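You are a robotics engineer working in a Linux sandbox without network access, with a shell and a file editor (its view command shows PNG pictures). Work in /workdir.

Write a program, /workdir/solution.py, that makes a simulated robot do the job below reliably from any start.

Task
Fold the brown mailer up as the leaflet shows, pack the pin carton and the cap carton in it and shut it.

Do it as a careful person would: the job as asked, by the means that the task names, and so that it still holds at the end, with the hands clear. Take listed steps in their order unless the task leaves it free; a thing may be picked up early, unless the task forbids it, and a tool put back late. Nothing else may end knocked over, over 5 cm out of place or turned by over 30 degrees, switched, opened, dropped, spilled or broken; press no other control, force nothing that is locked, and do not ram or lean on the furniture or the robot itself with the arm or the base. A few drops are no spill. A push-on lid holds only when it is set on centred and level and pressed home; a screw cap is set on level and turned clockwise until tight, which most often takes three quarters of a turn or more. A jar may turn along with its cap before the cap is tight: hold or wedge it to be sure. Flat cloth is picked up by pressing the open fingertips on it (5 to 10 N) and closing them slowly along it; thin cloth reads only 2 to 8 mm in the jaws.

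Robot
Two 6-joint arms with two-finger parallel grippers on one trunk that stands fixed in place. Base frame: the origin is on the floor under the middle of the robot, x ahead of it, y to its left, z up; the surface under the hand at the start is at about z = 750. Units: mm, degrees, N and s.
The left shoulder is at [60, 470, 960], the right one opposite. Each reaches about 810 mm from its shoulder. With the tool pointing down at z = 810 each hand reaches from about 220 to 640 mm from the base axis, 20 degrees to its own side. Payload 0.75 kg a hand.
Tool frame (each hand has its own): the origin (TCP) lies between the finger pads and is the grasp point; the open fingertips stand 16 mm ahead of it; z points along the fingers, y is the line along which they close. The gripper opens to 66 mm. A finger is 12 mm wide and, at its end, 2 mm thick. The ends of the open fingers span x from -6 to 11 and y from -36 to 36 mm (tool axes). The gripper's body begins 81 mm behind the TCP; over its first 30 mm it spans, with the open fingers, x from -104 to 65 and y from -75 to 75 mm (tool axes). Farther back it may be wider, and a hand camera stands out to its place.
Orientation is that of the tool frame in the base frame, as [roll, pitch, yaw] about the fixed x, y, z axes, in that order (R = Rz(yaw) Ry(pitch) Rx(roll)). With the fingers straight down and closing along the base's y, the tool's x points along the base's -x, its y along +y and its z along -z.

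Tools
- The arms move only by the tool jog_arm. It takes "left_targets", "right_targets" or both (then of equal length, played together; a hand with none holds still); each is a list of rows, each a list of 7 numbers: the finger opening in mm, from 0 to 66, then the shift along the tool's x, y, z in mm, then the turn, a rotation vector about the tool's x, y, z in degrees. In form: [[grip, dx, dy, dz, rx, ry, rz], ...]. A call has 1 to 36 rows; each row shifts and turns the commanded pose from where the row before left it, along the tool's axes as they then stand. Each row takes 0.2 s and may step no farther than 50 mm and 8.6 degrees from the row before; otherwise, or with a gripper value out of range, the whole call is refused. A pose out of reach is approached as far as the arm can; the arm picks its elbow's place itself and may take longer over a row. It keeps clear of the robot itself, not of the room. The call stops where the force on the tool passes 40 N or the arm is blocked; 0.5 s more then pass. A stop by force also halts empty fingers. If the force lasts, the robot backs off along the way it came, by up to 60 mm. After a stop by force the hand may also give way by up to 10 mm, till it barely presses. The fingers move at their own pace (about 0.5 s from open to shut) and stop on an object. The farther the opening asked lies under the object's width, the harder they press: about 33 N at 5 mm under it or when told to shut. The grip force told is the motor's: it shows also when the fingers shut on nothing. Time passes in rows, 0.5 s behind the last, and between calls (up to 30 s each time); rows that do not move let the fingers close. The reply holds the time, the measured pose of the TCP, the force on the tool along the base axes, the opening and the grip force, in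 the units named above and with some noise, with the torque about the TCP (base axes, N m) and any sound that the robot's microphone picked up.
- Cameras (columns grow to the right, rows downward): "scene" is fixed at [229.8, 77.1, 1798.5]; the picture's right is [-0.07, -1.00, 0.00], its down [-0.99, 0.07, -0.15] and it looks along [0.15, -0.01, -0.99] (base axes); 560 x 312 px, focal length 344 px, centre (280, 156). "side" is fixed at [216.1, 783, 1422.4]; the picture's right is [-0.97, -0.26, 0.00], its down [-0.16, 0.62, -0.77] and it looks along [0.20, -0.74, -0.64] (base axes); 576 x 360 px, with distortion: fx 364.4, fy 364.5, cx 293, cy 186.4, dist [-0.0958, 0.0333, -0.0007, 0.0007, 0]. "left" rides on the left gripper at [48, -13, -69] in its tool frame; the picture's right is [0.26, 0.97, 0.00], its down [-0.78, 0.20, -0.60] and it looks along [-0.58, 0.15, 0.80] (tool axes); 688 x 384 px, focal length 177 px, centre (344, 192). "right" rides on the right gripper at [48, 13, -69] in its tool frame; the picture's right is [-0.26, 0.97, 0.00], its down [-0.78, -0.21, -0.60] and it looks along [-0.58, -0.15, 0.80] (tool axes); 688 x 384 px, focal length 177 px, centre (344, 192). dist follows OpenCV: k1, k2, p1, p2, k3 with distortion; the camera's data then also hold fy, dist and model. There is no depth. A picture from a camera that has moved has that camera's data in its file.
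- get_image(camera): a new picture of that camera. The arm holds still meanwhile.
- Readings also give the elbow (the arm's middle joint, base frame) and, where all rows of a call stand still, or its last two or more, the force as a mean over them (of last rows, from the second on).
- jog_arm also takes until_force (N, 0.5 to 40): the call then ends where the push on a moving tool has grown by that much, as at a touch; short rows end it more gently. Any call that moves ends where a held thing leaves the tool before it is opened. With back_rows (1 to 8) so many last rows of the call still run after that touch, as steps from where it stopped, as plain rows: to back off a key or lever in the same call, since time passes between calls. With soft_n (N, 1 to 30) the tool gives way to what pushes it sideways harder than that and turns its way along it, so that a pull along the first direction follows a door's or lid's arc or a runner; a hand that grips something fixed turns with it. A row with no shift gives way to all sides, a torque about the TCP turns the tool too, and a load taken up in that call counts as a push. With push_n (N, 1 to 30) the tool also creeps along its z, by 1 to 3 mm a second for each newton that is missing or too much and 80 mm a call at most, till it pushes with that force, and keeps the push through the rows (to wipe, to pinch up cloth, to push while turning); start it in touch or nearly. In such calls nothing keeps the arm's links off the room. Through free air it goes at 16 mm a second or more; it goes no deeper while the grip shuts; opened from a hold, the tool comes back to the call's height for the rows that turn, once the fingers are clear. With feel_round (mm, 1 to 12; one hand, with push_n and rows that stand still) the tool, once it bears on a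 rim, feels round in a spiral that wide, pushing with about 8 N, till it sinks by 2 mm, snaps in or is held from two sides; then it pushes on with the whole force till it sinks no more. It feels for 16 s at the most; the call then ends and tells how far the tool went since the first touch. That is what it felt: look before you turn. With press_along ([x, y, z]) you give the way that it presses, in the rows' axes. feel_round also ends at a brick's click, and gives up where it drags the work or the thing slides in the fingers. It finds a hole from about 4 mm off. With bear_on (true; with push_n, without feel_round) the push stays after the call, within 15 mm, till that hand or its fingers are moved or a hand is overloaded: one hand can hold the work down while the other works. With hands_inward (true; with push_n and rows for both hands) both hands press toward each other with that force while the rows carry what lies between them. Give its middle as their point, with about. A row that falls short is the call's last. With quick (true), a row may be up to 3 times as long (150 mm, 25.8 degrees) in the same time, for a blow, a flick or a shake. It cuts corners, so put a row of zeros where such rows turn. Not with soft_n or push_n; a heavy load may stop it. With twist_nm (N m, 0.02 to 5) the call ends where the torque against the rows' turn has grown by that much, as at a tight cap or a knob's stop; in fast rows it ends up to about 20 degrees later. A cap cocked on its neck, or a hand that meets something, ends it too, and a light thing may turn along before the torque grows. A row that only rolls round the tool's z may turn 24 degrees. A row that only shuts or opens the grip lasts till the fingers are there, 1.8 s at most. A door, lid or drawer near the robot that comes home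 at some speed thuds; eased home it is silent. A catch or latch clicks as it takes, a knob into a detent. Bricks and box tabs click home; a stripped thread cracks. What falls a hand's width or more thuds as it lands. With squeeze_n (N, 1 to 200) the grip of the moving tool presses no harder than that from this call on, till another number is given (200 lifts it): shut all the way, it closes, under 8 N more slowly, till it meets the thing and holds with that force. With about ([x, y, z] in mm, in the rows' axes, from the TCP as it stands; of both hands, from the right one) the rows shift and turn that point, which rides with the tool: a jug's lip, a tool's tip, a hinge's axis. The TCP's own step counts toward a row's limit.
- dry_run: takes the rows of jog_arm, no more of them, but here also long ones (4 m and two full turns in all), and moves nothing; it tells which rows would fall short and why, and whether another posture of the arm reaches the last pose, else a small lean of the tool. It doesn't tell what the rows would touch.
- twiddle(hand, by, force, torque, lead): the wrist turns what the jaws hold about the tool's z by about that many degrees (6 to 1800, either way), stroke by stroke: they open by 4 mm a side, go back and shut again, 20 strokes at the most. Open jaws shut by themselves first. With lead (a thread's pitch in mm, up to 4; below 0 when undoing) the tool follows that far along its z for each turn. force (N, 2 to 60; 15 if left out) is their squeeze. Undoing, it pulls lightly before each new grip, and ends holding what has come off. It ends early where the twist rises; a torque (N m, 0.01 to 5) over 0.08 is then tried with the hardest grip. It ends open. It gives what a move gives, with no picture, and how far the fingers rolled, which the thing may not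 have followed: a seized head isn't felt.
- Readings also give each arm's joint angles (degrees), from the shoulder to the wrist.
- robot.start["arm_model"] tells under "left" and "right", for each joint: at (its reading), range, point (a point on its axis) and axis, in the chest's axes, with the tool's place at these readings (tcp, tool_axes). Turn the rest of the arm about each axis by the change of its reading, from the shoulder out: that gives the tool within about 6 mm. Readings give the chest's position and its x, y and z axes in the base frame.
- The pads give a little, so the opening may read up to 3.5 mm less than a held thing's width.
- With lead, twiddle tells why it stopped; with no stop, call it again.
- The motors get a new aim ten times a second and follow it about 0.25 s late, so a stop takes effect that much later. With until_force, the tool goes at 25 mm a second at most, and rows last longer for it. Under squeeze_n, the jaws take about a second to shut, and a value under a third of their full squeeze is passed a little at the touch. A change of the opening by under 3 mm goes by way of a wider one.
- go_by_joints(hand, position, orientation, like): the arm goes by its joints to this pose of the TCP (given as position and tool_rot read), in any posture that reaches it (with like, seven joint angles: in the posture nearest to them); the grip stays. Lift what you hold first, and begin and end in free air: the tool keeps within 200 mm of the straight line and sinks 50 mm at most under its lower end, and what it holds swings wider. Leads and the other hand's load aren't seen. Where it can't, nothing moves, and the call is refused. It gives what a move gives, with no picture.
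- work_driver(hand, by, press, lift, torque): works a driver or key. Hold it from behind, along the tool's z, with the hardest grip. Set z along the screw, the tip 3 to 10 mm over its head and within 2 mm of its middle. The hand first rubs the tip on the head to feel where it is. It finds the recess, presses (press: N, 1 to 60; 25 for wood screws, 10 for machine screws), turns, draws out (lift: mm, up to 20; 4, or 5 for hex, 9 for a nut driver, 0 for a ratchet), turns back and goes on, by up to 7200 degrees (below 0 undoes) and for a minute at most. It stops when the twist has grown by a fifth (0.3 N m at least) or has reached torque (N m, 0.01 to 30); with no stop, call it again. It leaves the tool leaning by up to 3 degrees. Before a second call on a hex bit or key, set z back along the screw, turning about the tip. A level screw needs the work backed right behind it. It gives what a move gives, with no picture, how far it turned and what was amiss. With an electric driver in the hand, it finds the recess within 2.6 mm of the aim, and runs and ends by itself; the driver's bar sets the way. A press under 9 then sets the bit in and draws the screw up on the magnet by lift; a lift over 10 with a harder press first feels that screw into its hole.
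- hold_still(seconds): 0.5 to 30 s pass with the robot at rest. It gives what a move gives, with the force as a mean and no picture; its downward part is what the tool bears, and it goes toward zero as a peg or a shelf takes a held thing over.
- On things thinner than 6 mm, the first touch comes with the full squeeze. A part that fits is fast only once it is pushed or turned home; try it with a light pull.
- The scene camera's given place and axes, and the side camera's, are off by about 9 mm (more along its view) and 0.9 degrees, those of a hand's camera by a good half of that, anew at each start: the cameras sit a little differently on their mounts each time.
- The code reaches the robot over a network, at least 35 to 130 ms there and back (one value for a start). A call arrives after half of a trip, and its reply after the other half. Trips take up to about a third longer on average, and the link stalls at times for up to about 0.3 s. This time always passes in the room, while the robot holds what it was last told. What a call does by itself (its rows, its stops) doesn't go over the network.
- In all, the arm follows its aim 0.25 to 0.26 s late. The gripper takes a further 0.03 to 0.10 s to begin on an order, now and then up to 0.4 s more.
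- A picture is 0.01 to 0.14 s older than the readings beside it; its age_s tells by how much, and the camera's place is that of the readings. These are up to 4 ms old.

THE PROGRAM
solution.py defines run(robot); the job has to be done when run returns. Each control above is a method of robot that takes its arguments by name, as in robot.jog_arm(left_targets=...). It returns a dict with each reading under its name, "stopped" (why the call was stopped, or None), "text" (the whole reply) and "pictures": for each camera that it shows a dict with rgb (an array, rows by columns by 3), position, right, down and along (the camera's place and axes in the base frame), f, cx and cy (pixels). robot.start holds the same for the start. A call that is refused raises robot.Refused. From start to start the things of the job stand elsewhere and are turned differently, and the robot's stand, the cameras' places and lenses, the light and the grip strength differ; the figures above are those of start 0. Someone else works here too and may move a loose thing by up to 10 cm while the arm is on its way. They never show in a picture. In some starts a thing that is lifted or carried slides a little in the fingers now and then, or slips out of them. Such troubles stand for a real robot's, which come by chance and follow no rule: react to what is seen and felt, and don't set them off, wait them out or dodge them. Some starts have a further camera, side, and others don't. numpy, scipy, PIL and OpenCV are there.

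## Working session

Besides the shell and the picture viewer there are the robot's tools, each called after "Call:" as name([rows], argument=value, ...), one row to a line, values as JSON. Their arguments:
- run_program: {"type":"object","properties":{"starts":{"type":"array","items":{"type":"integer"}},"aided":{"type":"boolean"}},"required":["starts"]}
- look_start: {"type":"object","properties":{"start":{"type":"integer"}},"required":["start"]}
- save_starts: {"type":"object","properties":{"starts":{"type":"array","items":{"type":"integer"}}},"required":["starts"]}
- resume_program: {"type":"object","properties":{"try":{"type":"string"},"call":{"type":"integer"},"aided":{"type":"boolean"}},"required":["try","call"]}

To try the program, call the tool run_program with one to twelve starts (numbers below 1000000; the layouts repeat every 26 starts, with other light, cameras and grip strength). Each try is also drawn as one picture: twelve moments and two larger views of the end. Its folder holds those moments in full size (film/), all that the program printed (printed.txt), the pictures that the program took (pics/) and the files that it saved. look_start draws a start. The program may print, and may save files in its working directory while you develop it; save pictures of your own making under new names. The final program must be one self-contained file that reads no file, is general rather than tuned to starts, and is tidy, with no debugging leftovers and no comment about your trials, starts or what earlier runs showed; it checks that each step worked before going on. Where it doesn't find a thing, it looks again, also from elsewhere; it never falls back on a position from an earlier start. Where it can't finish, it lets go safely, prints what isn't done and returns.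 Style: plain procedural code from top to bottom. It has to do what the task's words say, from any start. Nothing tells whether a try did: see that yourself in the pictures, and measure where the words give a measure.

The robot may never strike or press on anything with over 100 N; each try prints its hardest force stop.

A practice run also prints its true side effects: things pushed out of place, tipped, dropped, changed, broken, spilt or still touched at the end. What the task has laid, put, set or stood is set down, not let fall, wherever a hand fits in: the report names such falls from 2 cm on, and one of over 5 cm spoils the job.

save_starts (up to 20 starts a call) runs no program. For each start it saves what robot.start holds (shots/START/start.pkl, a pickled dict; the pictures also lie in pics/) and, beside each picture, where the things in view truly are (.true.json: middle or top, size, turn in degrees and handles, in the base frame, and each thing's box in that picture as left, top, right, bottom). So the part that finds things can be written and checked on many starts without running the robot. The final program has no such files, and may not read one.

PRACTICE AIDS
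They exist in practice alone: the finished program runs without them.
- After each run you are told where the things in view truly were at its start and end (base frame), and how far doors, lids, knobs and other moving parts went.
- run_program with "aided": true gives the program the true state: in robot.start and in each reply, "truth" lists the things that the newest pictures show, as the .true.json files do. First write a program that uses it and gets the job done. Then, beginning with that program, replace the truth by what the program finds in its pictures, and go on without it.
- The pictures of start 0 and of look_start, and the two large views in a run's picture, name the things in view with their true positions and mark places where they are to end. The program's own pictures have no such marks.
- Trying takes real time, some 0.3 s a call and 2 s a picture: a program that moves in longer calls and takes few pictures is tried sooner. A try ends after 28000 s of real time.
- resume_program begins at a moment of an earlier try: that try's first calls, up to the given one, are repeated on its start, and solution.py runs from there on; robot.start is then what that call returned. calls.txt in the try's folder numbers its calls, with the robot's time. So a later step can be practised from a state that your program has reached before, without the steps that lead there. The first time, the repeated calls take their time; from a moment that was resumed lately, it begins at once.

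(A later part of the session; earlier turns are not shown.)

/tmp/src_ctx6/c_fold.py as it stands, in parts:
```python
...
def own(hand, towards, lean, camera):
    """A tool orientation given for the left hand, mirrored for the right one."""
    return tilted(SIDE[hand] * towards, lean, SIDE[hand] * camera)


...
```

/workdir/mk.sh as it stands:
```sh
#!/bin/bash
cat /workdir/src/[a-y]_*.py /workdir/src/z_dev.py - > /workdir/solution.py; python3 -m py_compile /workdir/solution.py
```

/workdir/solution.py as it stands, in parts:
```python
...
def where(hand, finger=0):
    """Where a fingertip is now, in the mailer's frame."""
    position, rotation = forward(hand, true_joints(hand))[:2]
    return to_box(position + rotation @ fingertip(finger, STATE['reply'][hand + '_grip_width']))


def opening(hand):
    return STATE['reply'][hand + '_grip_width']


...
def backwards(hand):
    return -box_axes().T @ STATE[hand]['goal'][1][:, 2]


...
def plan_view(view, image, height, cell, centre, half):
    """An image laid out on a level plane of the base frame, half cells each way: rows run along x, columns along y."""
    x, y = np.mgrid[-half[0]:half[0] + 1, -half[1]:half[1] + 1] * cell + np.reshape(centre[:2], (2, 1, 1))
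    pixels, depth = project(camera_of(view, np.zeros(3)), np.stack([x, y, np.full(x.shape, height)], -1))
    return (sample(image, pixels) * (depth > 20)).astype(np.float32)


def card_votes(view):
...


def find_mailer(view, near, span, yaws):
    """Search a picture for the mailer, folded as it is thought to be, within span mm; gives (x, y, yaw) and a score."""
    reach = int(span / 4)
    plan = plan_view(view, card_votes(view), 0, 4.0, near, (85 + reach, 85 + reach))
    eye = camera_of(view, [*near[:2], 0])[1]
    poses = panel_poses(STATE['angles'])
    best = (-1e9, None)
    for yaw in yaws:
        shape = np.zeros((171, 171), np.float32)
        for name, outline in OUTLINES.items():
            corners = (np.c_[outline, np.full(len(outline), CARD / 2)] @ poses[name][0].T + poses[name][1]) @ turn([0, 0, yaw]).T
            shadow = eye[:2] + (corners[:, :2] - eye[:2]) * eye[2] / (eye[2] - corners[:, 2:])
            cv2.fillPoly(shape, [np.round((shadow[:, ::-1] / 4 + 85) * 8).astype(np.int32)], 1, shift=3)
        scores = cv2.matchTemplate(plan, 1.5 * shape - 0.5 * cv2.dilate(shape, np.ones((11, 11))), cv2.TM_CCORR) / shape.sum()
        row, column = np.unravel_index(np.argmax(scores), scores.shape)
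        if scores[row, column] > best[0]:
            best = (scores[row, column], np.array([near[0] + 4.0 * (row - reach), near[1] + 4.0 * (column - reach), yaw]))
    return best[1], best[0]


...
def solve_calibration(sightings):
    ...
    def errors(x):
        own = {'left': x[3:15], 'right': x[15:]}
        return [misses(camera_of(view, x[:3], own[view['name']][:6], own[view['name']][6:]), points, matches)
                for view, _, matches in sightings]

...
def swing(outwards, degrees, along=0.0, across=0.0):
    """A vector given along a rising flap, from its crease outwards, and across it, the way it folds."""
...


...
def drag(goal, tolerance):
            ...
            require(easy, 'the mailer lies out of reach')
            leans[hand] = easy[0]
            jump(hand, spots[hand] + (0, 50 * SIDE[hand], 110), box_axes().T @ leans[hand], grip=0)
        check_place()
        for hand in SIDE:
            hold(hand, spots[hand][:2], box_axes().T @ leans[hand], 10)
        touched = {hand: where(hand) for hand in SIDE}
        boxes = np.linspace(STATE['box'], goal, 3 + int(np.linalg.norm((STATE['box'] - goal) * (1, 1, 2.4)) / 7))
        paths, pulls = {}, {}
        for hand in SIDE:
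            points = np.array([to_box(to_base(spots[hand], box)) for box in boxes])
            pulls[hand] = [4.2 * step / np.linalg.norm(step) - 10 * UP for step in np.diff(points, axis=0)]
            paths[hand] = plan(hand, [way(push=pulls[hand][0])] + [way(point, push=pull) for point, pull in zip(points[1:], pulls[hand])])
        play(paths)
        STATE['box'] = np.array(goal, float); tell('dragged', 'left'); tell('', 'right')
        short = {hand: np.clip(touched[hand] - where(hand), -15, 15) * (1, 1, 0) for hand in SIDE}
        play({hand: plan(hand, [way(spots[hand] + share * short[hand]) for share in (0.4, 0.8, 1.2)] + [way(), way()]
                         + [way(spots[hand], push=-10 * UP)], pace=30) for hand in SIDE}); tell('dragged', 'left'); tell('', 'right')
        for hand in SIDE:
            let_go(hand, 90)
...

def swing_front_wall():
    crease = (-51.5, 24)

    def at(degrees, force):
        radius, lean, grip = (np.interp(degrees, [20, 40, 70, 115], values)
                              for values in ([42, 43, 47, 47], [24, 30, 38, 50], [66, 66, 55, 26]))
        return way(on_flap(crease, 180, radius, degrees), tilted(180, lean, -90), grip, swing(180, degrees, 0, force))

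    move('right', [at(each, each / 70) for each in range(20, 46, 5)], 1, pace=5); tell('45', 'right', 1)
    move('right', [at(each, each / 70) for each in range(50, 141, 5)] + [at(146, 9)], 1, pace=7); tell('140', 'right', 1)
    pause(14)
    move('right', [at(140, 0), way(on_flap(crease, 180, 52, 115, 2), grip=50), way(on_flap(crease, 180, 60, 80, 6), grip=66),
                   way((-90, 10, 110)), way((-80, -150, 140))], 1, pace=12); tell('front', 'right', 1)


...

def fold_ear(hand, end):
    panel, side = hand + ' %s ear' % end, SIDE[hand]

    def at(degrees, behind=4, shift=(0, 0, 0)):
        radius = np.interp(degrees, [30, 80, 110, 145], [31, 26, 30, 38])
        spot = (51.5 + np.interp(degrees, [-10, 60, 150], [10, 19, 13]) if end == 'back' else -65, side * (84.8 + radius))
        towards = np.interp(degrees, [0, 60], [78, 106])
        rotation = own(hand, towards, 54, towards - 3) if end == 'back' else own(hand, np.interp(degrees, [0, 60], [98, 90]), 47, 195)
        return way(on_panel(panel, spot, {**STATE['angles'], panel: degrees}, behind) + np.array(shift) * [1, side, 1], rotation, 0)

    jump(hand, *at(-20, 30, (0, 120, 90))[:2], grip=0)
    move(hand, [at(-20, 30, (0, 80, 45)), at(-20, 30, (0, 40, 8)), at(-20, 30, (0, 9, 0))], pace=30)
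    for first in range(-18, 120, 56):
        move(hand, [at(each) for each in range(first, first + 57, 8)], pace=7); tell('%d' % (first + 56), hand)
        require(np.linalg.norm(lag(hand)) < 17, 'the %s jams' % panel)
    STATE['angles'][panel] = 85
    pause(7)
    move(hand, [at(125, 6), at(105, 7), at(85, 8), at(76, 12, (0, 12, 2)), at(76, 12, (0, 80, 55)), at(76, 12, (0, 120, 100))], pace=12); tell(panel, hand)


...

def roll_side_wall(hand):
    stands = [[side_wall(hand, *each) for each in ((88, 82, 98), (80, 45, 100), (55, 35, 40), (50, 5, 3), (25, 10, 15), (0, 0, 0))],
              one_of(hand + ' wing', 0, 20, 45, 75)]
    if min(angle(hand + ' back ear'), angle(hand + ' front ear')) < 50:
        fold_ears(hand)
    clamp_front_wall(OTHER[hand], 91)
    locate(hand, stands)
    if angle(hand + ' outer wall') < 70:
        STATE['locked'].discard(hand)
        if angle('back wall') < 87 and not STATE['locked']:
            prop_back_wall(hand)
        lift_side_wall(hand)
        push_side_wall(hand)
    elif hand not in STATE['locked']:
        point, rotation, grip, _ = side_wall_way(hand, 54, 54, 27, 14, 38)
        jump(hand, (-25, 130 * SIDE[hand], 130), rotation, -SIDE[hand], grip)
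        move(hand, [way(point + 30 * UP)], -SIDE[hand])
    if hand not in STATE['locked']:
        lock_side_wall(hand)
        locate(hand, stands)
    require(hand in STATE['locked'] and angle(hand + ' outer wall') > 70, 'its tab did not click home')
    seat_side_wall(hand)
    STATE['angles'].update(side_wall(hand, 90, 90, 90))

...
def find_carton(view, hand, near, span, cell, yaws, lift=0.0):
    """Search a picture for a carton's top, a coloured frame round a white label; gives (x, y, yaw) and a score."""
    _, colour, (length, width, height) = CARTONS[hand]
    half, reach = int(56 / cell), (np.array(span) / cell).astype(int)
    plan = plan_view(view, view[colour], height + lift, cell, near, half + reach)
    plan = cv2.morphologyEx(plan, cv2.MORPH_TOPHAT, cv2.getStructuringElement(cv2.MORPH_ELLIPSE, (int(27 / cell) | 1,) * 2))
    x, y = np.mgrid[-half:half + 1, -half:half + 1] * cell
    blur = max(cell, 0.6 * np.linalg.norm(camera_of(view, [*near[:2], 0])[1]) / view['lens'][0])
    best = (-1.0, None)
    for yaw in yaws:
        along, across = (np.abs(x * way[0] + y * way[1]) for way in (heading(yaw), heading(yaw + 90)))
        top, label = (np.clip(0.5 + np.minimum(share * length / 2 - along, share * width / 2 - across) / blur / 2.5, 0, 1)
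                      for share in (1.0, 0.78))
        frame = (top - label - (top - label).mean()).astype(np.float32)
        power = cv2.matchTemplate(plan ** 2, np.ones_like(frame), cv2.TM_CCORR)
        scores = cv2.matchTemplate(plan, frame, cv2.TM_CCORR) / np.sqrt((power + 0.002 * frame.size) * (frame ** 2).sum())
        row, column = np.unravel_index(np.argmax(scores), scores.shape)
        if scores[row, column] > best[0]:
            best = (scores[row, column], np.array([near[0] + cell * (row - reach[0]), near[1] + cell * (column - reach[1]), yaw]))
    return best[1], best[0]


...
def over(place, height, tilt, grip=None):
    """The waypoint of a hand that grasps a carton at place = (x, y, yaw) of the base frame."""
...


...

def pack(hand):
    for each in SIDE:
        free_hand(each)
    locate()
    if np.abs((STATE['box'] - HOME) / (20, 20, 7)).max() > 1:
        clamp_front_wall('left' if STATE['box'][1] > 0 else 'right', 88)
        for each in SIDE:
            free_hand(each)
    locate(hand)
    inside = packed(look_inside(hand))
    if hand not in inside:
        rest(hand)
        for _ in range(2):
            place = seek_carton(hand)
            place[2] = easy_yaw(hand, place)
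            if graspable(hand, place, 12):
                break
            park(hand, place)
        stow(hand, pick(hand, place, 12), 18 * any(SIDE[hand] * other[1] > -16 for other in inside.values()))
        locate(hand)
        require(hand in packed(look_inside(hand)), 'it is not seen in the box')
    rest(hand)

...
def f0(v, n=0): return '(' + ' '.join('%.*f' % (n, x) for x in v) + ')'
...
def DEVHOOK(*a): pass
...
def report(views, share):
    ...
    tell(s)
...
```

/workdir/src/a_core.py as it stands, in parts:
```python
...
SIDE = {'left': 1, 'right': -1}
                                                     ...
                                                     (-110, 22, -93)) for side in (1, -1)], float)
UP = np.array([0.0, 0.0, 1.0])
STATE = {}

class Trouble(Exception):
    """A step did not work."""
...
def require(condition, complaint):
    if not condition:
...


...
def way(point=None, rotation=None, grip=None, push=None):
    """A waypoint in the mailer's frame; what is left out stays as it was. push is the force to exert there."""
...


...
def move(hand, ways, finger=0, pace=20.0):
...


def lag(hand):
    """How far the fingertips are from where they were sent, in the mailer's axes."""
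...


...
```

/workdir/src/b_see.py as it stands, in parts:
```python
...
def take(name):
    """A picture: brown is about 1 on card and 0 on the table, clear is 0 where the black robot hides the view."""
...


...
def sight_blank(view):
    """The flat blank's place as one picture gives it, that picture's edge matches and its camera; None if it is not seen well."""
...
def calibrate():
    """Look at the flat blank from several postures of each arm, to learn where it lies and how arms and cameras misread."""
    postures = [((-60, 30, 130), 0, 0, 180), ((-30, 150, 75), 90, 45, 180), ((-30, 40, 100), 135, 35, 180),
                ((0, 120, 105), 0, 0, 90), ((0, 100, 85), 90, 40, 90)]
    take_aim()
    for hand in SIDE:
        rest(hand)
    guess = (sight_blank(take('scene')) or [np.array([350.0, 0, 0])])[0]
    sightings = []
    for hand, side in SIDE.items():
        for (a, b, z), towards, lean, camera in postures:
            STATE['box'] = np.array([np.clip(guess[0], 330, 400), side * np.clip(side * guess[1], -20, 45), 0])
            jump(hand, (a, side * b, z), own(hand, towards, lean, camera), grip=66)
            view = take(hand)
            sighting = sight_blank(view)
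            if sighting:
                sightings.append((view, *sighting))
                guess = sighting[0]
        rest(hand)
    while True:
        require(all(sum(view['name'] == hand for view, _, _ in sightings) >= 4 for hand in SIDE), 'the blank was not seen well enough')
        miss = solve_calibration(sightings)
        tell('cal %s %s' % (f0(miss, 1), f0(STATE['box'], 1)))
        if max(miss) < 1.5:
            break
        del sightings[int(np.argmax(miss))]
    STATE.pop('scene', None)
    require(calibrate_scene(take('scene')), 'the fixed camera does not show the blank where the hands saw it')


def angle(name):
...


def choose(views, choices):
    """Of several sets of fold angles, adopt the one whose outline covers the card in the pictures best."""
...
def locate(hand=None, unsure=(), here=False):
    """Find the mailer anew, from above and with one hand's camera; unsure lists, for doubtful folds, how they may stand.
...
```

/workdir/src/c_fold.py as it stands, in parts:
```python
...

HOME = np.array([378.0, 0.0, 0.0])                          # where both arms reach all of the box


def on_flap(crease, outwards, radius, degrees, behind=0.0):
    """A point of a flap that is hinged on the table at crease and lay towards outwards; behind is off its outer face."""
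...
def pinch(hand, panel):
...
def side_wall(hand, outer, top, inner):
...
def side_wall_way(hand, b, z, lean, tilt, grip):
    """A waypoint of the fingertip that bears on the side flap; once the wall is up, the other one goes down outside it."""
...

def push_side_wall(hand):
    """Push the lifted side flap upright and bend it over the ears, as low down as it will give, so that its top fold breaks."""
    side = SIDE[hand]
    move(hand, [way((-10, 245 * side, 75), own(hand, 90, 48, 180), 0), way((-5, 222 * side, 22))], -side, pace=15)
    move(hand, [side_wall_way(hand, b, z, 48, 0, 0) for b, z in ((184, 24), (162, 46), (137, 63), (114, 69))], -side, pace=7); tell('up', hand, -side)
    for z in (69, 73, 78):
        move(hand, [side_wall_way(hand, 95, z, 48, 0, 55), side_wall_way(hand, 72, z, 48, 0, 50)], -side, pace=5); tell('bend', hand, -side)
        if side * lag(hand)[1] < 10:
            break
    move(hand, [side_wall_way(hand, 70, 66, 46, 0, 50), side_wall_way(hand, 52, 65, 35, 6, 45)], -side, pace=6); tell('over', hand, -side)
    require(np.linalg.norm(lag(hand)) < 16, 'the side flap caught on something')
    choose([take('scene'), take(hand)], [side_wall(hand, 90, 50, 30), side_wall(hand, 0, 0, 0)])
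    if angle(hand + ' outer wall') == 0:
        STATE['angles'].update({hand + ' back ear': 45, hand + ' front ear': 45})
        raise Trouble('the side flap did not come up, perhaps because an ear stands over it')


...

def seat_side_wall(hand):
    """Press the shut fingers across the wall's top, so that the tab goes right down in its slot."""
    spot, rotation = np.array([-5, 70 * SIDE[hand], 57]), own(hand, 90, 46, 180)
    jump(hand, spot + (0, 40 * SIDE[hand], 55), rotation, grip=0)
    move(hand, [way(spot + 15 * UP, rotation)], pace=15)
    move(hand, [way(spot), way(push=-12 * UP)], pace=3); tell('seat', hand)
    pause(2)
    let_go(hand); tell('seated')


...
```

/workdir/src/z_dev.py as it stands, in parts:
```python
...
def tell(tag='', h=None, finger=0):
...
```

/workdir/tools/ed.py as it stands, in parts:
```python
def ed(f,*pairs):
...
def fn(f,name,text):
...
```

```bash
cd /workdir && cat > /tmp/f.py <<'E'
import glob,re
for run in (77,78,79):
    for d in sorted(glob.glob('/workdir/runs/%03d_*'%run)):
        T=open(d+'/log.txt').read(); o=d.split('/')[-1].replace('_start','.')+' '
        for k,S in ((6,'L'),(7,'R')):
            if '== mark s%d '%(k+1) not in T: continue
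            L=T[T.index('== mark s%d '%k):T.index('== mark s%d '%(k+1))]
            L=L[L.rfind('!!')+1:]
            g=lambda tag:(re.findall(r'\d+ %s.*'%tag,L) or [''])
            bx=lambda l:(re.search(r'\[(-?\d+ -?\d+) \S+ (y-?\d+)',l) or ['','',''])
            top=lambda l:(re.search(S+r'top=(\d+)',l) or ['',''])[1]
            o+=' | %s loc[%s] pinch[%s %s] rocks %d locked %s seat[%s] F%s %s'%(S,bx(g('LOC s\\+')[0])[1],bx(g('pinch [lr]\\(')[0])[1],bx(g('pinch [lr]\\(')[0])[2],len(g('out ')),top(g('locked')[0]),bx(g('seat ')[0])[1],re.search(r'F\(\S+ \S+ (\S+)\)',g('seat ')[0])[1],top(g('seated')[0]))
        print(o)
E
python3 /tmp/f.py
```

```text
077.48  | L loc[2 1] pinch[4 -3 y0] rocks 1 locked 76 seat[2 2] F10 95 | R loc[2 2] pinch[3 5 y-1] rocks 1 locked 80 seat[2 2] F10 95
077.49  | L loc[-1 4] pinch[4 2 y2] rocks 2 locked 74 seat[-2 5] F10 94 | R loc[-3 5] pinch[0 7 y2] rocks 1 locked 81 seat[-2 4] F8 89
077.52  | L loc[-3 0] pinch[0 -3 y2] rocks 2 locked 85 seat[-3 1] F9 95
077.55  | L loc[2 -3] pinch[3 -5 y0] rocks 2 locked 74 seat[2 -2] F8 84 | R loc[2 -3] pinch[6 0 y0] rocks 2 locked 74 seat[3 -2] F10 85
077.56  | L loc[1 1] pinch[2 -1 y3] rocks 1 locked 82 seat[1 1] F10 95 | R loc[2 1] pinch[4 4 y1] rocks 1 locked 78 seat[2 1] F8 94
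077.61  | L loc[0 -4] pinch[1 -6 y0] rocks 1 locked 80 seat[0 -3] F8 95 | R loc[0 -3] pinch[3 1 y0] rocks 1 locked 79 seat[1 -2] F10 95
077.62  | L loc[1 1] pinch[3 -3 y0] rocks 2 locked 82 seat[1 1] F12 95 | R loc[2 1] pinch[4 5 y0] rocks 2 locked 81 seat[1 1] F12 95
077.64  | L loc[-1 0] pinch[1 -2 y0] rocks 1 locked 76 seat[-1 -1] F11 95 | R loc[-1 1] pinch[2 6 y0] rocks 1 locked 79 seat[0 0] F12 95
077.65  | L loc[-3 2] pinch[2 -3 y1] rocks 1 locked 77 seat[-3 2] F8 88 | R loc[-2 2] pinch[2 6 y1] rocks 1 locked 77 seat[-2 2] F13 95
077.66  | L loc[-7 1] pinch[-4 -1 y1] rocks 1 locked 80 seat[-7 2] F11 95 | R loc[-6 2] pinch[-5 4 y0] rocks 1 locked 81 seat[-6 3] F9 90
077.69  | L loc[-3 5] pinch[0 1 y0] rocks 1 locked 77 seat[-3 4] F15 94 | R loc[-3 7] pinch[1 10 y1] rocks 2 locked 80 seat[-4 6] F10 91
077.70  | L loc[-3 -2] pinch[-1 -5 y0] rocks 1 locked 81 seat[-2 -2] F8 93 | R loc[-1 -2] pinch[1 2 y-1] rocks 1 locked 77 seat[-1 -2] F12 95
078.29  | L loc[-1 -3] pinch[1 -7 y0] rocks 1 locked 79 seat[-1 -3] F14 95 | R loc[-1 -3] pinch[1 -1 y-2] rocks 1 locked 78 seat[-1 -3] F14 95
078.3  | L loc[1 -5] pinch[2 -5 y1] rocks 1 locked 75 seat[2 -5] F13 95
078.48  | L loc[2 1] pinch[3 -1 y1] rocks 1 locked 77 seat[3 2] F10 93
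078.52  | L loc[-3 -1] pinch[-2 -2 y2] rocks 2 locked 80 seat[-2 0] F14 95
078.55  | L loc[-1 -3] pinch[3 -7 y0] rocks 2 locked 76 seat[0 -2] F11 95 | R loc[0 -3] pinch[1 -2 y-2] rocks 1 locked 77 seat[0 -2] F11 95
078.64  | L loc[-1 0] pinch[2 -2 y1] rocks 1 locked 78 seat[0 0] F15 95 | R loc[0 2] pinch[2 4 y-1] rocks 1 locked 76 seat[0 -1] F11 95
079.10  | L loc[-1 -3] pinch[2 -7 y0] rocks 2 locked 82 seat[-1 -1] F16 95 | R loc[-1 -2] pinch[3 3 y1] rocks 1 locked 79 seat[-1 -1] F14 95
079.29  | L loc[-1 -3] pinch[2 -8 y-1] rocks 1 locked 76 seat[-1 -2] F11 95 | R loc[-2 -3] pinch[2 2 y-1] rocks 1 locked 76 seat[-1 -2] F15 95
079.3  | L loc[1 -5] pinch[5 -10 y-2] rocks 4 locked 70 seat[1 -5] F19 51 | R loc[0 -4] pinch[4 -1 y-2] rocks 1 locked 77 seat[1 -6] F9 92
079.36  | L loc[0 -2] pinch[1 -7 y-1] rocks 1 locked 80 seat[0 -3] F15 94 | R loc[0 -2] pinch[2 1 y-1] rocks 1 locked 80 seat[-1 -4] F12 95
079.48  | L loc[2 1] pinch[5 -3 y0] rocks 1 locked 78 seat[2 2] F9 95 | R loc[1 2] pinch[5 6 y0] rocks 1 locked 80 seat[1 3] F13 95
079.52 
079.64  | L loc[-1 0] pinch[4 -3 y0] rocks 1 locked 79 seat[-1 0] F14 94 | R loc[-1 2] pinch[7 9 y2] rocks 2 locked 80 seat[-2 0] F15 94
```

```bash
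cd /workdir && cat > /tmp/e3.py <<'E'
exec(open('/workdir/tools/ed.py').read())
fn('c_fold','push_side_wall','''def push_side_wall(hand):
    """Push the lifted side flap upright and bend it over the ears."""
    side = SIDE[hand]
    move(hand, [way((-10, 245 * side, 75), own(hand, 90, 48, 180), 0), way((-5, 222 * side, 22))], -side, pace=15)
    rising = [side_wall_way(hand, b, z, 48, 0, 0) for b, z in ((184, 24), (163, 47), (139, 66), (115, 77))]
    bending = [side_wall_way(hand, *each) for each in ((89, 78, 48, 0, 55), (75, 70, 48, 0, 50), (52, 66, 35, 6, 45))]
    move(hand, rising + bending, -side, pace=7); tell('over', hand, -side)
    require(np.linalg.norm(lag(hand)) < 16, 'the side flap caught on something')
    choose([take('scene'), take(hand)], [side_wall(hand, 90, 50, 30), side_wall(hand, 0, 0, 0)])
    if angle(hand + ' outer wall') == 0:
        STATE['angles'].update({hand + ' back ear': 45, hand + ' front ear': 45})
        raise Trouble('the side flap did not come up, perhaps because an ear stands over it')
''')
ed('c_fold',"""    seat_side_wall(hand)
    STATE['angles']""","""    seat_side_wall(hand)
    locate(hand, stands)
    require(angle(hand + ' outer wall') > 70, 'its tab sprang out again')
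    STATE['angles']""")
ed('b_see',"""    guess = (sight_blank(take('scene')) or [np.array([350.0, 0, 0])])[0]
""","""    sighting = sight_blank(take('scene'))
    guess = sighting[0] if sighting else HOME
""")
ed('c_fold',"""HOME = np.array([378.0, 0.0, 0.0])                          # where both arms reach all of the box


""","")
ed('a_core',"UP = np.array([0.0, 0.0, 1.0])\n","HOME = np.array([378.0, 0.0, 0.0])                          # x, y and yaw at which both arms reach all of the box\nUP = np.array([0.0, 0.0, 1.0])\n")
E
python3 /tmp/e3.py; head -12 src/c_fold.py; cat tools/ed.py; W=150 ./lg 79.52 6 7 'tuck|lid|R\w+|Lw|Lbe|Lfe' | grep -E "curl| set " | tail -4; W=150 ./lg 78.3 7 8 'tuck|lid|L\w+|Rw|Rbe|Rfe' | grep -vE "down|edge|peel|high| set " | sed -n 24,48p
```

```text
# ---------------------------------------------------------------- handling the card

def on_flap(crease, outwards, radius, degrees, behind=0.0):
    """A point of a flap that is hinged on the table at crease and lay towards outwards; behind is off its outer face."""
    return np.array([*crease, CARD / 2]) + swing(outwards, degrees, radius, -behind)


def swing(outwards, degrees, along=0.0, across=0.0):
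    """A vector given along a rising flap, from its crease outwards, and across it, the way it folds."""
    out, cos, sin = heading(outwards), np.cos(np.radians(degrees)), np.sin(np.radians(degrees))
    return along * (cos * out + sin * UP) + across * (cos * UP - sin * out)
def ed(f,*pairs):
    p='/workdir/src/'+f+'.py'; s=open(p).read()
    for a,b in zip(pairs[::2],pairs[1::2]):
        assert s.count(a)==1,(s.count(a),a); s=s.replace(a,b)
    open(p,'w').write(s)
def fn(f,name,text):
    import re
    p='/workdir/src/'+f+'.py'; s=open(p).read()
    m=re.search(r'^def %s\(.*?(?=^\S|\Z)'%name,s.replace('\n\n\n#','\n\n\n#'),re.S|re.M) if False else None
    i=s.index('\ndef %s('%name)+1; m=re.search(r'\n\n\n(?=\S)',s[i:]); j=i+m.start() if m else len(s)
    open(p,'w').write(s[:i]+text.strip('\n')+(s[j:] if m else '\n'))
334 set l(-26 213 47) e(-0.2 -0.5 0.8) F(2 0 -1) [-3 -2 1 y1] Lin=2 Lout=53 Ltop=3 b=88 f=89
343 set l(-26 213 46) e(-0.0 -0.4 -0.2) F(1 -1 -1) [-3 -2 2 y2] Lin=2 Lout=53 Ltop=3 b=88 f=89
346 curl l(-6 138 88) e(0.2 3.3 -1.9) F(0 1 -1) [-3 -2 2 y2] Lin=1 Lout=58 Ltop=2 b=87 f=89
348 set l(-10 235 84) e(0.3 0.4 -0.7) F(1 -1 -2) [-3 -2 2 y2] Lin=1 Ltop=2 b=87 f=89
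328  [2 -3 2 y-2] Rin=78 b=87 f=89
335 LOC s (377.4 2.6 -2.1) sh0.90 {b=87 f=89} [2 -5 2 y-1] Rtop=39
337 LOC s (377.5 2.1 -2.2) sh0.87 {b=87 f=87} [2 -4 2 y-1] b=87 f=90
340 pinch front wall l(-52 26 25) e(1.3 0.3 0.6) F(0 0 -0) g1.8 [2 -5 4 y-2 t3] Rin=78 b=87 f=89
341 press l(-54 26 24) e(-0.6 0.8 0.3) F(1 -2 16) g1.9 [1 -5 6 y-2 t5] Rin=78 b=87 f=89
345 LOC s+r (375.6 -0.1 -2.8) sh0.78 {b=87 f=90 Rin=40 Rout=55 Rtop=35} [2 -2 2 y-1] Rin=78 b=87 f=89
366 low r(-9 -200 2) e(-1.4 -1.5 -0.6) F(-1 -0 -0) [1 -1 2 y-2] Rin=78 Rout=51 Rtop=38 b=87 f=89
367 curl r(-5 -137 89) e(1.1 -2.1 -0.5) F(0 0 -1) [1 -1 2 y-2] Rin=78 Rlidw=-2 Rout=51 Rtop=38 b=87 f=89
372 over r(3 -54 66) e(1.4 -1.7 0.0) F(1 -1 -2) [1 -1 2 y-2] Rin=78 Rlidw=-2 Rout=80 Rtop=38 f=89
375 comb r(5 -55 55) e(1.4 -1.3 1.2) F(0 0 -0) [1 -1 2 y-2] Rin=82 Rlidw=-2 Rout=82 Rtop=39 f=89
376 comb r(7 -59 45) e(1.3 0.8 2.9) F(1 1 1) [1 -1 2 y-2] Rin=99 Rlidw=-2 Rout=86 Rtop=42 f=89
377 comb r(7 -65 36) e(-0.5 1.6 2.3) F(0 2 -0) [1 -1 2 y-2] Rin=111 Rlidw=-2 Rout=89 Rtop=50 f=89
379 pinch r(12 -79 25) e(1.2 -1.9 1.1) F(-0 -2 0) g7.9 [2 0 1 y-2] Rin=121 Rlidw=-2 Rout=90 Rtop=58 f=89
380 out r(11 -80 25) e(0.2 3.3 1.5) F(2 5 -1) g8.4 [1 0 2 y-2] Rin=121 Rlidw=-2 Rout=90 Rtop=58 f=89
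381 in r(9 -81 26) e(-1.8 3.4 2.0) F(-0 -1 -2) g9.2 [1 -1 2 y-3] Rin=113 Rlidw=-2 Rout=90 Rtop=67 b=87 f=89
382 out r(10 -79 26) e(-1.4 3.6 1.8) F(3 6 2) g11.5 [1 -1 2 y-3] Rin=122 Rlidw=-2 Rout=90 Rtop=54 f=89
383 in r(11 -81 26) e(-0.3 3.5 1.7) F(-1 -1 -2) g9.8 [1 -1 2 y-2] Rin=109 Rlidw=-2 Rout=90 Rtop=71 b=87 f=89
384 out r(11 -79 26) e(-0.3 4.4 2.3) F(2 6 -0) g12.6 [1 -1 2 y-2] Rin=124 Rlidw=-2 Rout=90 Rtop=51 f=89
385 in r(11 -81 26) e(0.2 3.5 2.4) F(-1 -3 0) g10.5 [2 -1 3 y-2] Rin=105 Rlidw=-2 Rout=90 Rtop=76 b=87 f=89
386 out r(10 -79 26) e(-0.9 4.1 1.8) F(-0 5 -0) g12.3 [1 -1 2 y-2] Rin=124 Rlidw=-2 Rout=90 Rtop=51 f=89
   # 387 heard: click
387 in r(12 -81 27) e(1.4 3.7 2.5) F(-1 -2 1) g11.8 [2 0 3 y-1] Rin=100 Rlidw=-2 Rout=90 Rtop=80 b=87 f=90
388 locked r(-14 -150 128) e(0.5 -0.4 -1.5) F(1 0 -2) [1 -1 2 y-2] Rin=76 Rlidw=-2 Rout=52 Rtop=42 b=87 f=89
391 LOC s+r (375.0 1.8 -4.2) sh0.81 {b=87 f=91 Rin=40 Rout=55 Rtop=35} [2 -3 2 y-2] Rin=76 b=87 f=89
!! roll the right side wall over: its tab did not click home
```

```bash
cd /workdir && cat > tools/final.py <<'E'
import glob, re, ast
s = ''.join(open(f).read() for f in sorted(glob.glob('/workdir/src/[a-y]_*.py')))
out = []
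for line in s.split('\n'):
    if re.match(r'\s*(tell|DEVHOOK|report)\(', line):
        continue
    out.append(re.sub(r'; tell\(.*$', '', line).rstrip())
head = '''"""Fold the brown mailer, pack the pin carton and the cap carton in it and shut it.

The mailer is followed in the pictures with a model of its panels. While one hand holds it down, the other folds:
back and front walls, ears, side walls, and after the packing the lid's flaps and the lid. Card springs back, so each
fold is bent well past its angle and held there for a while. Units are mm, degrees, N and s.
"""
'''
s = head + '\n'.join(out)
ast.parse(s)
for word in ('tell(', 'DEV', 'f0(', 'report(', 'truth', 'open(', ';  '):
    assert word not in s, word
open('/workdir/solution.py', 'w').write(s)
print(len(out), 'lines; longest', max(map(len, out)), [i + 7 for i, l in enumerate(out) if len(l) > 136])
E
python3 tools/final.py; python3 -m pyflakes solution.py 2>&1 | head; python3 - <<'E'
import ast,re
s=open('/workdir/solution.py').read(); t=ast.parse(s)
for n in t.body:
    names=[n.name] if hasattr(n,'name') else [x.id for tt in getattr(n,'targets',[]) for x in ast.walk(tt) if isinstance(x,ast.Name)]
    for k in names:
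        if len(re.findall(r'\b%s\b'%k,s))<2: print('unused',k)
import builtins,symtable
def walk(st):
    for sy in st.get_symbols():
        if sy.is_global() and sy.is_referenced() and sy.get_name() not in G and not hasattr(builtins,sy.get_name()): print('undefined',st.get_name(),sy.get_name())
        if st.get_type()=='function' and sy.is_local() and not sy.is_referenced() and sy.get_name()!='_' and not any(sy.get_name() in [y.get_name() for y in c.get_symbols()] for c in st.get_children()): print('unused local',st.get_name(),sy.get_name())
    for c in st.get_children(): walk(c)
top=symtable.symtable(s,'x','exec'); G={x.get_name() for x in top.get_symbols() if x.is_assigned() or x.is_imported() or x.is_namespace()}
walk(top)
E
awk 'length>136{print NR": "$0}' solution.py
```

```text
1558 lines; longest 140 [306, 758, 819, 858, 1072, 1246]
python3.13: No module named pyflakes
unused local genexpr .0
unused local genexpr .0
unused local genexpr .0
unused local genexpr .0
unused local genexpr .0
unused local rim_points along
unused local rim_points poses
unused local genexpr .0
unused local errors points
unused local genexpr .0
unused local genexpr .0
unused local errors own
unused local genexpr .0
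unused local genexpr .0
unused local one_of name
unused local drag touched
unused local drag short
unused local genexpr .0
unused local genexpr .0
unused local genexpr .0
unused local genexpr .0
unused local genexpr .0
unused local genexpr .0
unused local genexpr .0
unused local clear_of_box point
unused local clear_of_box rotation
unused local graspable place
unused local graspable tilt
unused local genexpr .0
unused local genexpr .0
unused local genexpr .0
unused local genexpr .0
unused local park side
unused local park widest
unused local genexpr .0
unused local genexpr .0
unused local genexpr .0
unused local genexpr .0
unused local genexpr .0
306:     move(hand, [way(where(hand), push=np.zeros(3)), way(grip=min(66, opening(hand) + 26)), way(), way(where(hand) + 75 * backwards(hand)),
758:             paths[hand] = plan(hand, [way(push=pulls[hand][0])] + [way(point, push=pull) for point, pull in zip(points[1:], pulls[hand])])
819:     arc = {each: way(on_flap(crease, outwards, length + 1, each) + bias, push=swing(outwards, each, -force, 1)) for each in range(8, 49, 4)}
858:     move('right', [way(*grasp(each, 110), push=np.zeros(3)) for each in range(130, 76, -5)] + [way(grip=40), way((60, -190, 160))], pace=15)
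1072:     """Comb the inner wall down, pinch both and rock the hand: outwards lifts the tab over the floor, inwards presses it into its slot."""
1246:     spots = [np.array([x, side * y, side * yaw]) for x in range(470, 590, 15) for y in np.arange(widest, 245, -15) for yaw in (40, 15, 90)]
```

```bash
cd /workdir && cat > /tmp/e4.py <<'E'
exec(open('/workdir/tools/ed.py').read())
ed('a_core',"""    move(hand, [way(where(hand), push=np.zeros(3)), way(grip=min(66, opening(hand) + 26)), way(), way(where(hand) + 75 * backwards(hand)),
                way(where(hand) + 130 * backwards(hand))])""","""    tip, back = where(hand), backwards(hand)
    move(hand, [way(tip, push=np.zeros(3)), way(grip=min(66, opening(hand) + 26)), way(), way(tip + 75 * back), way(tip + 130 * back)])""")
ed('c_fold',"""        paths, pulls = {}, {}
""","""        paths = {}
""","""            pulls[hand] = [4.2 * step""","""            pulls = [4.2 * step""",
"""[way(push=pulls[hand][0])] + [way(point, push=pull) for point, pull in zip(points[1:], pulls[hand])])""","""[way(push=pulls[0])] + [way(point, push=pull) for point, pull in zip(points[1:], pulls)])""",
"""push=swing(outwards, each, -force, 1)) for each in range(8, 49, 4)}""","""push=swing(outwards, each, -force, 1))
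           for each in range(8, 49, 4)}""",
"""for each in range(130, 76, -5)] + [way(grip=40)""","""for each in range(130, 76, -5)]
         + [way(grip=40)""",
'''"""Comb the inner wall down, pinch both and rock the hand: outwards lifts the tab over the floor, inwards presses it into its slot."""''',
'''"""Comb the inner wall down, pinch both walls and rock the hand until the tab clicks.

    Rocking outwards lifts the tab over the floor; rocking inwards presses it into its slot."""''',
'''def swing_front_wall():
''','''def swing_front_wall():
    """The fingertip under the front wall swings it up and far over."""
''',
'''def fold_ear(hand, end):
''','''def fold_ear(hand, end):
    """Sweep the ear at the back or front end round into the box with the shut fingers."""
''',
'''def roll_side_wall(hand):
''','''def roll_side_wall(hand):
    """Roll a side flap over its ears into a double wall, going on from wherever it stands."""
''')
ed('d_pack',"""for x in range(470, 590, 15) for y in np.arange(widest, 245, -15) for yaw in (40, 15, 90)]""","""
             for x in range(470, 590, 15) for y in np.arange(widest, 245, -15) for yaw in (40, 15, 90)]""",
"""    plan = plan_view(view, view[colour], height + lift, cell, near, half + reach)
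    plan = cv2.morphologyEx(plan,""","""    flat = plan_view(view, view[colour], height + lift, cell, near, half + reach)
    flat = cv2.morphologyEx(flat,""",
"np.abs(x * way[0] + y * way[1]) for way in","np.abs(x * line[0] + y * line[1]) for line in",
"cv2.matchTemplate(plan ** 2,","cv2.matchTemplate(flat ** 2,","cv2.matchTemplate(plan, frame,","cv2.matchTemplate(flat, frame,",
'''def pack(hand):
''','''def pack(hand):
    """Put this hand's carton into the box, unless it lies there already."""
''')
ed('b_see',"    plan = plan_view(view, card_votes(view)","    votes = plan_view(view, card_votes(view)","cv2.matchTemplate(plan, 1.5","cv2.matchTemplate(votes, 1.5",
"        own = {'left': x[3:15]","        arms = {'left': x[3:15]","own[view['name']][:6], own[view['name']][6:]","arms[view['name']][:6], arms[view['name']][6:]")
E
python3 /tmp/e4.py; python3 tools/final.py; rm -rf src_080; cp -r src src_080; sed -n 1,30p solution.py; grep -n "spots = \[np" -A2 solution.py
```

```text
1567 lines; longest 136 []
"""Fold the brown mailer, pack the pin carton and the cap carton in it and shut it.

The mailer is followed in the pictures with a model of its panels. While one hand holds it down, the other folds:
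back and front walls, ears, side walls, and after the packing the lid's flaps and the lid. Card springs back, so each
fold is bent well past its angle and held there for a while. Units are mm, degrees, N and s.
"""
import re

import numpy as np
import cv2
from scipy.ndimage import map_coordinates
from scipy.optimize import least_squares
from scipy.spatial.transform import Rotation

# ---------------------------------------------------------------- the arms

TABLE = 750.0
UPPER_ARM, FOREARM, HAND = 305.9, 300.0, 199.8
SIDE = {'left': 1, 'right': -1}
OTHER = {'left': 'right', 'right': 'left'}
GIVE = np.array([1.2, 0.22, 0.23, 4.0, 1.2, 4.0])           # degrees a joint yields per N m
GRIPPER = np.array([(x, side * y, z) for x, y, z in ((-25, 60, -50), (28, 60, -50), (-20, 76, -72), (22, 76, -72), (65, 22, -72),
                                                     (-110, 22, -93)) for side in (1, -1)], float)
HOME = np.array([378.0, 0.0, 0.0])                          # x, y and yaw at which both arms reach all of the box
UP = np.array([0.0, 0.0, 1.0])
STATE = {}


class Trouble(Exception):
    """A step did not work."""
1253:    spots = [np.array([x, side * y, side * yaw])
1254-             for x in range(470, 590, 15) for y in np.arange(widest, 245, -15) for yaw in (40, 15, 90)]
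1255-    spots.sort(key=lambda spot: np.linalg.norm(spot[:2] - place[:2]) + 3 * max(0, spot[0] - 500))
```

Call:
run_program(starts=[500,501,502,503,504,505,506,507,508,509,510,511])

```text
start 500: the program ran to its end; ended at 1210 s after 481 calls; force stops 0; side effects: none; picture: runs/080_start500/film.png
truly, at the start (base frame, mm): brown mailer middle [309.0, -26.0, 751.0], turned -103.0 degrees; pin carton middle [427.0, 301.0, 758.0], turned -121.0 degrees; brown mailer inside top [313.0, -27.0, 753.0], turned -103.0 degrees; cap carton middle [284.0, -317.0, 759.0], turned 104.0 degrees; brown mailer left outer wall middle [336.0, 89.0, 751.0], turned to -0.0 degrees (shut 90.0, open 0.0); brown mailer left wall top middle [344.0, 121.0, 751.0], turned to -0.0 degrees (shut 90.0, open 0.0); brown mailer left inner wall middle [351.0, 152.0, 751.0], turned to -0.0 degrees (shut 90.0, open 0.0); brown mailer left back ear middle [411.0, 61.0, 751.0], turned to 0.0 degrees (shut 90.0, open 0.0); brown mailer left front ear middle [257.0, 97.0, 751.0], turned to -0.0 degrees (shut 90.0, open 0.0); brown mailer right back ear middle [362.0, -148.0, 751.0], turned to 0.0 degrees (shut 90.0, open 0.0); brown mailer right lid wing middle [443.0, -158.0, 751.0], turned to 0.0 degrees (shut 90.0, open 0.0); brown mailer right wall top middle [275.0, -172.0, 751.0], turned to -0.0 degrees (shut 90.0, open 0.0); brown mailer back wall middle [388.0, -44.0, 751.0], turned to -0.0 degrees (shut 90.0, open 0.0); brown mailer right outer wall middle [282.0, -140.0, 751.0], turned to -0.0 degrees (shut 90.0, open 0.0); brown mailer front wall middle [231.0, -7.0, 751.0], turned to 0.0 degrees (shut 90.0, open 0.0); brown mailer right inner wall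 middle [267.0, -204.0, 751.0], turned to -0.0 degrees (shut 90.0, open 0.0)
truly, at the end (base frame, mm): brown mailer middle [391.0, 5.0, 751.0], turned -90.0 degrees; pin carton middle [394.0, 42.0, 761.0], turned 177.0 degrees; brown mailer inside top [395.0, 5.0, 753.0], turned -90.0 degrees; cap carton middle [392.0, -27.0, 762.0], turned 179.0 degrees; green plug middle [295.0, -555.0, 757.0], turned -90.0 degrees; red plug middle [367.0, -555.0, 757.0], turned -90.0 degrees; white plug middle [331.0, -633.0, 757.0], turned -90.0 degrees; black plug middle [439.0, -553.0, 757.0], turned -90.0 degrees; blue plug middle [403.0, -635.0, 757.0], turned -90.0 degrees; yellow plug middle [475.0, -635.0, 757.0], turned -90.0 degrees
truly, parts that move: brown mailer left outer wall turns from 90 (shut) to 0 (open) degrees: -0 at the start, -0.1 to 90.4 on the way, 89.5 at the end; brown mailer left wall top turns from 90 (shut) to 0 (open) degrees: -0 at the start, -0.3 to 99 on the way, 92.4 at the end; brown mailer left inner wall turns from 90 (shut) to 0 (open) degrees: -0 at the start, -0.3 to 117 on the way, 86.8 at the end; brown mailer left back ear turns from 90 (shut) to 0 (open) degrees: 0 at the start, -49 to 144.3 on the way, 89.5 at the end; brown mailer left front ear turns from 90 (shut) to 0 (open) degrees: -0 at the start, -14.9 to 144.2 on the way, 89.4 at the end; brown mailer right back ear turns from 90 (shut) to 0 (open) degrees: 0 at the start, -49 to 142.6 on the way, 89.5 at the end; brown mailer right lid wing turns from 90 (shut) to 0 (open) degrees: 0 at the start, -12.2 to 154.7 on the way, 89 at the end; brown mailer right wall top turns from 90 (shut) to 0 (open) degrees: -0 at the start, -0.8 to 98.5 on the way, 92.4 at the end
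The mailer is folded, packed and shut.

start 501: the program ran to its end; ended at 1236 s after 491 calls; force stops 0; side effects: none; picture: runs/080_start501/film.png
truly, at the start (base frame, mm): brown mailer middle [321.0, -54.0, 751.0], turned -124.0 degrees; pin carton middle [410.0, 285.0, 758.0], turned 27.0 degrees; brown mailer inside top [324.0, -57.0, 753.0], turned -124.0 degrees; cap carton middle [319.0, -334.0, 759.0], turned -172.0 degrees; brown mailer left front ear middle [315.0, 79.0, 751.0], turned to -0.0 degrees (shut 90.0, open 0.0); brown mailer left wall top middle [406.0, 71.0, 751.0], turned to -0.0 degrees (shut 90.0, open 0.0); brown mailer left outer wall middle [387.0, 43.0, 751.0], turned to -0.0 degrees (shut 90.0, open 0.0); brown mailer left inner wall middle [424.0, 97.0, 751.0], turned to -0.0 degrees (shut 90.0, open 0.0); brown mailer right back ear middle [327.0, -188.0, 751.0], turned to 0.0 degrees (shut 90.0, open 0.0); brown mailer right outer wall middle [255.0, -152.0, 751.0], turned to -0.0 degrees (shut 90.0, open 0.0); brown mailer front wall middle [254.0, -9.0, 751.0], turned to 0.0 degrees (shut 90.0, open 0.0); brown mailer right wall top middle [237.0, -179.0, 751.0], turned to -0.0 degrees (shut 90.0, open 0.0); brown mailer back wall middle [388.0, -100.0, 751.0], turned to -0.0 degrees (shut 90.0, open 0.0); brown mailer right lid wing middle [399.0, -226.0, 751.0], turned to 0.0 degrees (shut 90.0, open 0.0); brown mailer left back ear middle [447.0, -10.0, 751.0], turned to 0.0 degrees (shut 90.0, open 0.0); brown mailer right inner wall middle [219.0, -206.0, 751.0], turned to -0.0 degrees (shut 90.0, open 0.0)
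truly, at the end (base frame, mm): brown mailer middle [388.0, 5.0, 751.0], turned -89.0 degrees; pin carton middle [389.0, 41.0, 761.0], turned 1.0 degrees; brown mailer inside top [392.0, 5.0, 753.0], turned -89.0 degrees; cap carton middle [389.0, -27.0, 762.0], turned -179.0 degrees; green plug middle [295.0, -605.0, 757.0], turned -90.0 degrees; red plug middle [367.0, -605.0, 757.0], turned -90.0 degrees; black plug middle [439.0, -603.0, 757.0], turned -90.0 degrees; white plug middle [331.0, -683.0, 757.0], turned -90.0 degrees; blue plug middle [403.0, -685.0, 757.0], turned -90.0 degrees; yellow plug middle [475.0, -685.0, 757.0], turned -90.0 degrees
truly, parts that move: brown mailer left front ear turns from 90 (shut) to 0 (open) degrees: -0 at the start, -10 to 143.9 on the way, 89.4 at the end; brown mailer left wall top turns from 90 (shut) to 0 (open) degrees: -0 at the start, -0 to 98.3 on the way, 92.9 at the end; brown mailer left outer wall turns from 90 (shut) to 0 (open) degrees: -0 at the start, -0.1 to 90.4 on the way, 89.5 at the end; brown mailer left inner wall turns from 90 (shut) to 0 (open) degrees: -0 at the start, -0 to 109.8 on the way, 86.4 at the end; brown mailer right back ear turns from 90 (shut) to 0 (open) degrees: 0 at the start, -35.2 to 141.8 on the way, 89.5 at the end; brown mailer right outer wall turns from 90 (shut) to 0 (open) degrees: -0 at the start, -1.4 to 90.4 on the way, 89.5 at the end; brown mailer front wall turns from 90 (shut) to 0 (open) degrees: 0 at the start, 0 to 139.6 on the way, 84.9 at the end; brown mailer right wall top turns from 90 (shut) to 0 (open) degrees: -0 at the start, -0.6 to 98.3 on the way, 92.1 at the end
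The mailer is folded, packed and shut.

start 502: the program ran to its end; ended at 1195 s after 486 calls; force stops 0; side effects: none; picture: runs/080_start502/film.png
truly, at the start (base frame, mm): brown mailer middle [395.0, -1.0, 751.0], turned -89.0 degrees; pin carton middle [552.0, 268.0, 758.0], turned 50.0 degrees; brown mailer inside top [399.0, 0.0, 753.0], turned -89.0 degrees; cap carton middle [401.0, -291.0, 759.0], turned 64.0 degrees; brown mailer right front ear middle [318.0, -110.0, 751.0], turned to -0.0 degrees (shut 90.0, open 0.0); brown mailer right outer wall middle [398.0, -119.0, 751.0], turned to -0.0 degrees (shut 90.0, open 0.0); brown mailer right wall top middle [399.0, -151.0, 751.0], turned to -0.0 degrees (shut 90.0, open 0.0); brown mailer right inner wall middle [400.0, -183.0, 751.0], turned to -0.0 degrees (shut 90.0, open 0.0); brown mailer front wall middle [315.0, -3.0, 751.0], turned to 0.0 degrees (shut 90.0, open 0.0); brown mailer right back ear middle [477.0, -106.0, 751.0], turned to 0.0 degrees (shut 90.0, open 0.0); brown mailer left front ear middle [313.0, 105.0, 751.0], turned to -0.0 degrees (shut 90.0, open 0.0); brown mailer back wall middle [476.0, 1.0, 751.0], turned to -0.0 degrees (shut 90.0, open 0.0); brown mailer left outer wall middle [392.0, 117.0, 751.0], turned to -0.0 degrees (shut 90.0, open 0.0); brown mailer left wall top middle [392.0, 150.0, 751.0], turned to -0.0 degrees (shut 90.0, open 0.0); brown mailer left inner wall middle [391.0, 182.0, 751.0], turned to -0.0 degrees (shut 90.0, open 0.0); brown mailer right lid wing middle [558.0, -95.0, 751.0], turned to 0.0 degrees (shut 90.0, open 0.0)
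truly, at the end (base frame, mm): brown mailer middle [386.0, -1.0, 751.0], turned -92.0 degrees; pin carton middle [388.0, 31.0, 761.0], turned -2.0 degrees; brown mailer inside top [390.0, -1.0, 753.0], turned -92.0 degrees; cap carton middle [389.0, -33.0, 762.0], turned 177.0 degrees; green plug middle [345.0, -555.0, 757.0], turned -90.0 degrees; red plug middle [417.0, -555.0, 757.0], turned -90.0 degrees; white plug middle [381.0, -633.0, 757.0], turned -90.0 degrees; black plug middle [489.0, -553.0, 757.0], turned -90.0 degrees; blue plug middle [453.0, -635.0, 757.0], turned -90.0 degrees; yellow plug middle [525.0, -635.0, 757.0], turned -90.0 degrees
truly, parts that move: brown mailer right front ear turns from 90 (shut) to 0 (open) degrees: -0 at the start, -6.5 to 146 on the way, 89.4 at the end; brown mailer right outer wall turns from 90 (shut) to 0 (open) degrees: -0 at the start, -1.6 to 90.4 on the way, 89.5 at the end; brown mailer right wall top turns from 90 (shut) to 0 (open) degrees: -0 at the start, -0.6 to 98.6 on the way, 92 at the end; brown mailer right inner wall turns from 90 (shut) to 0 (open) degrees: -0 at the start, -0.3 to 112.4 on the way, 87.3 at the end; brown mailer front wall turns from 90 (shut) to 0 (open) degrees: 0 at the start, 0 to 138 on the way, 85.4 at the end; brown mailer right back ear turns from 90 (shut) to 0 (open) degrees: 0 at the start, -44 to 145.7 on the way, 89.5 at the end; brown mailer left front ear turns from 90 (shut) to 0 (open) degrees: -0 at the start, -6.5 to 147.7 on the way, 89.4 at the end; brown mailer back wall turns from 90 (shut) to 0 (open) degrees: -0 at the start, -0 to 152.2 on the way, 91.3 at the end
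The mailer is folded, packed and shut.

start 503: the program ran to its end; ended at 1309 s after 512 calls; force stops 1, the hardest at 40 N; side effects: none; picture: runs/080_start503/film.png
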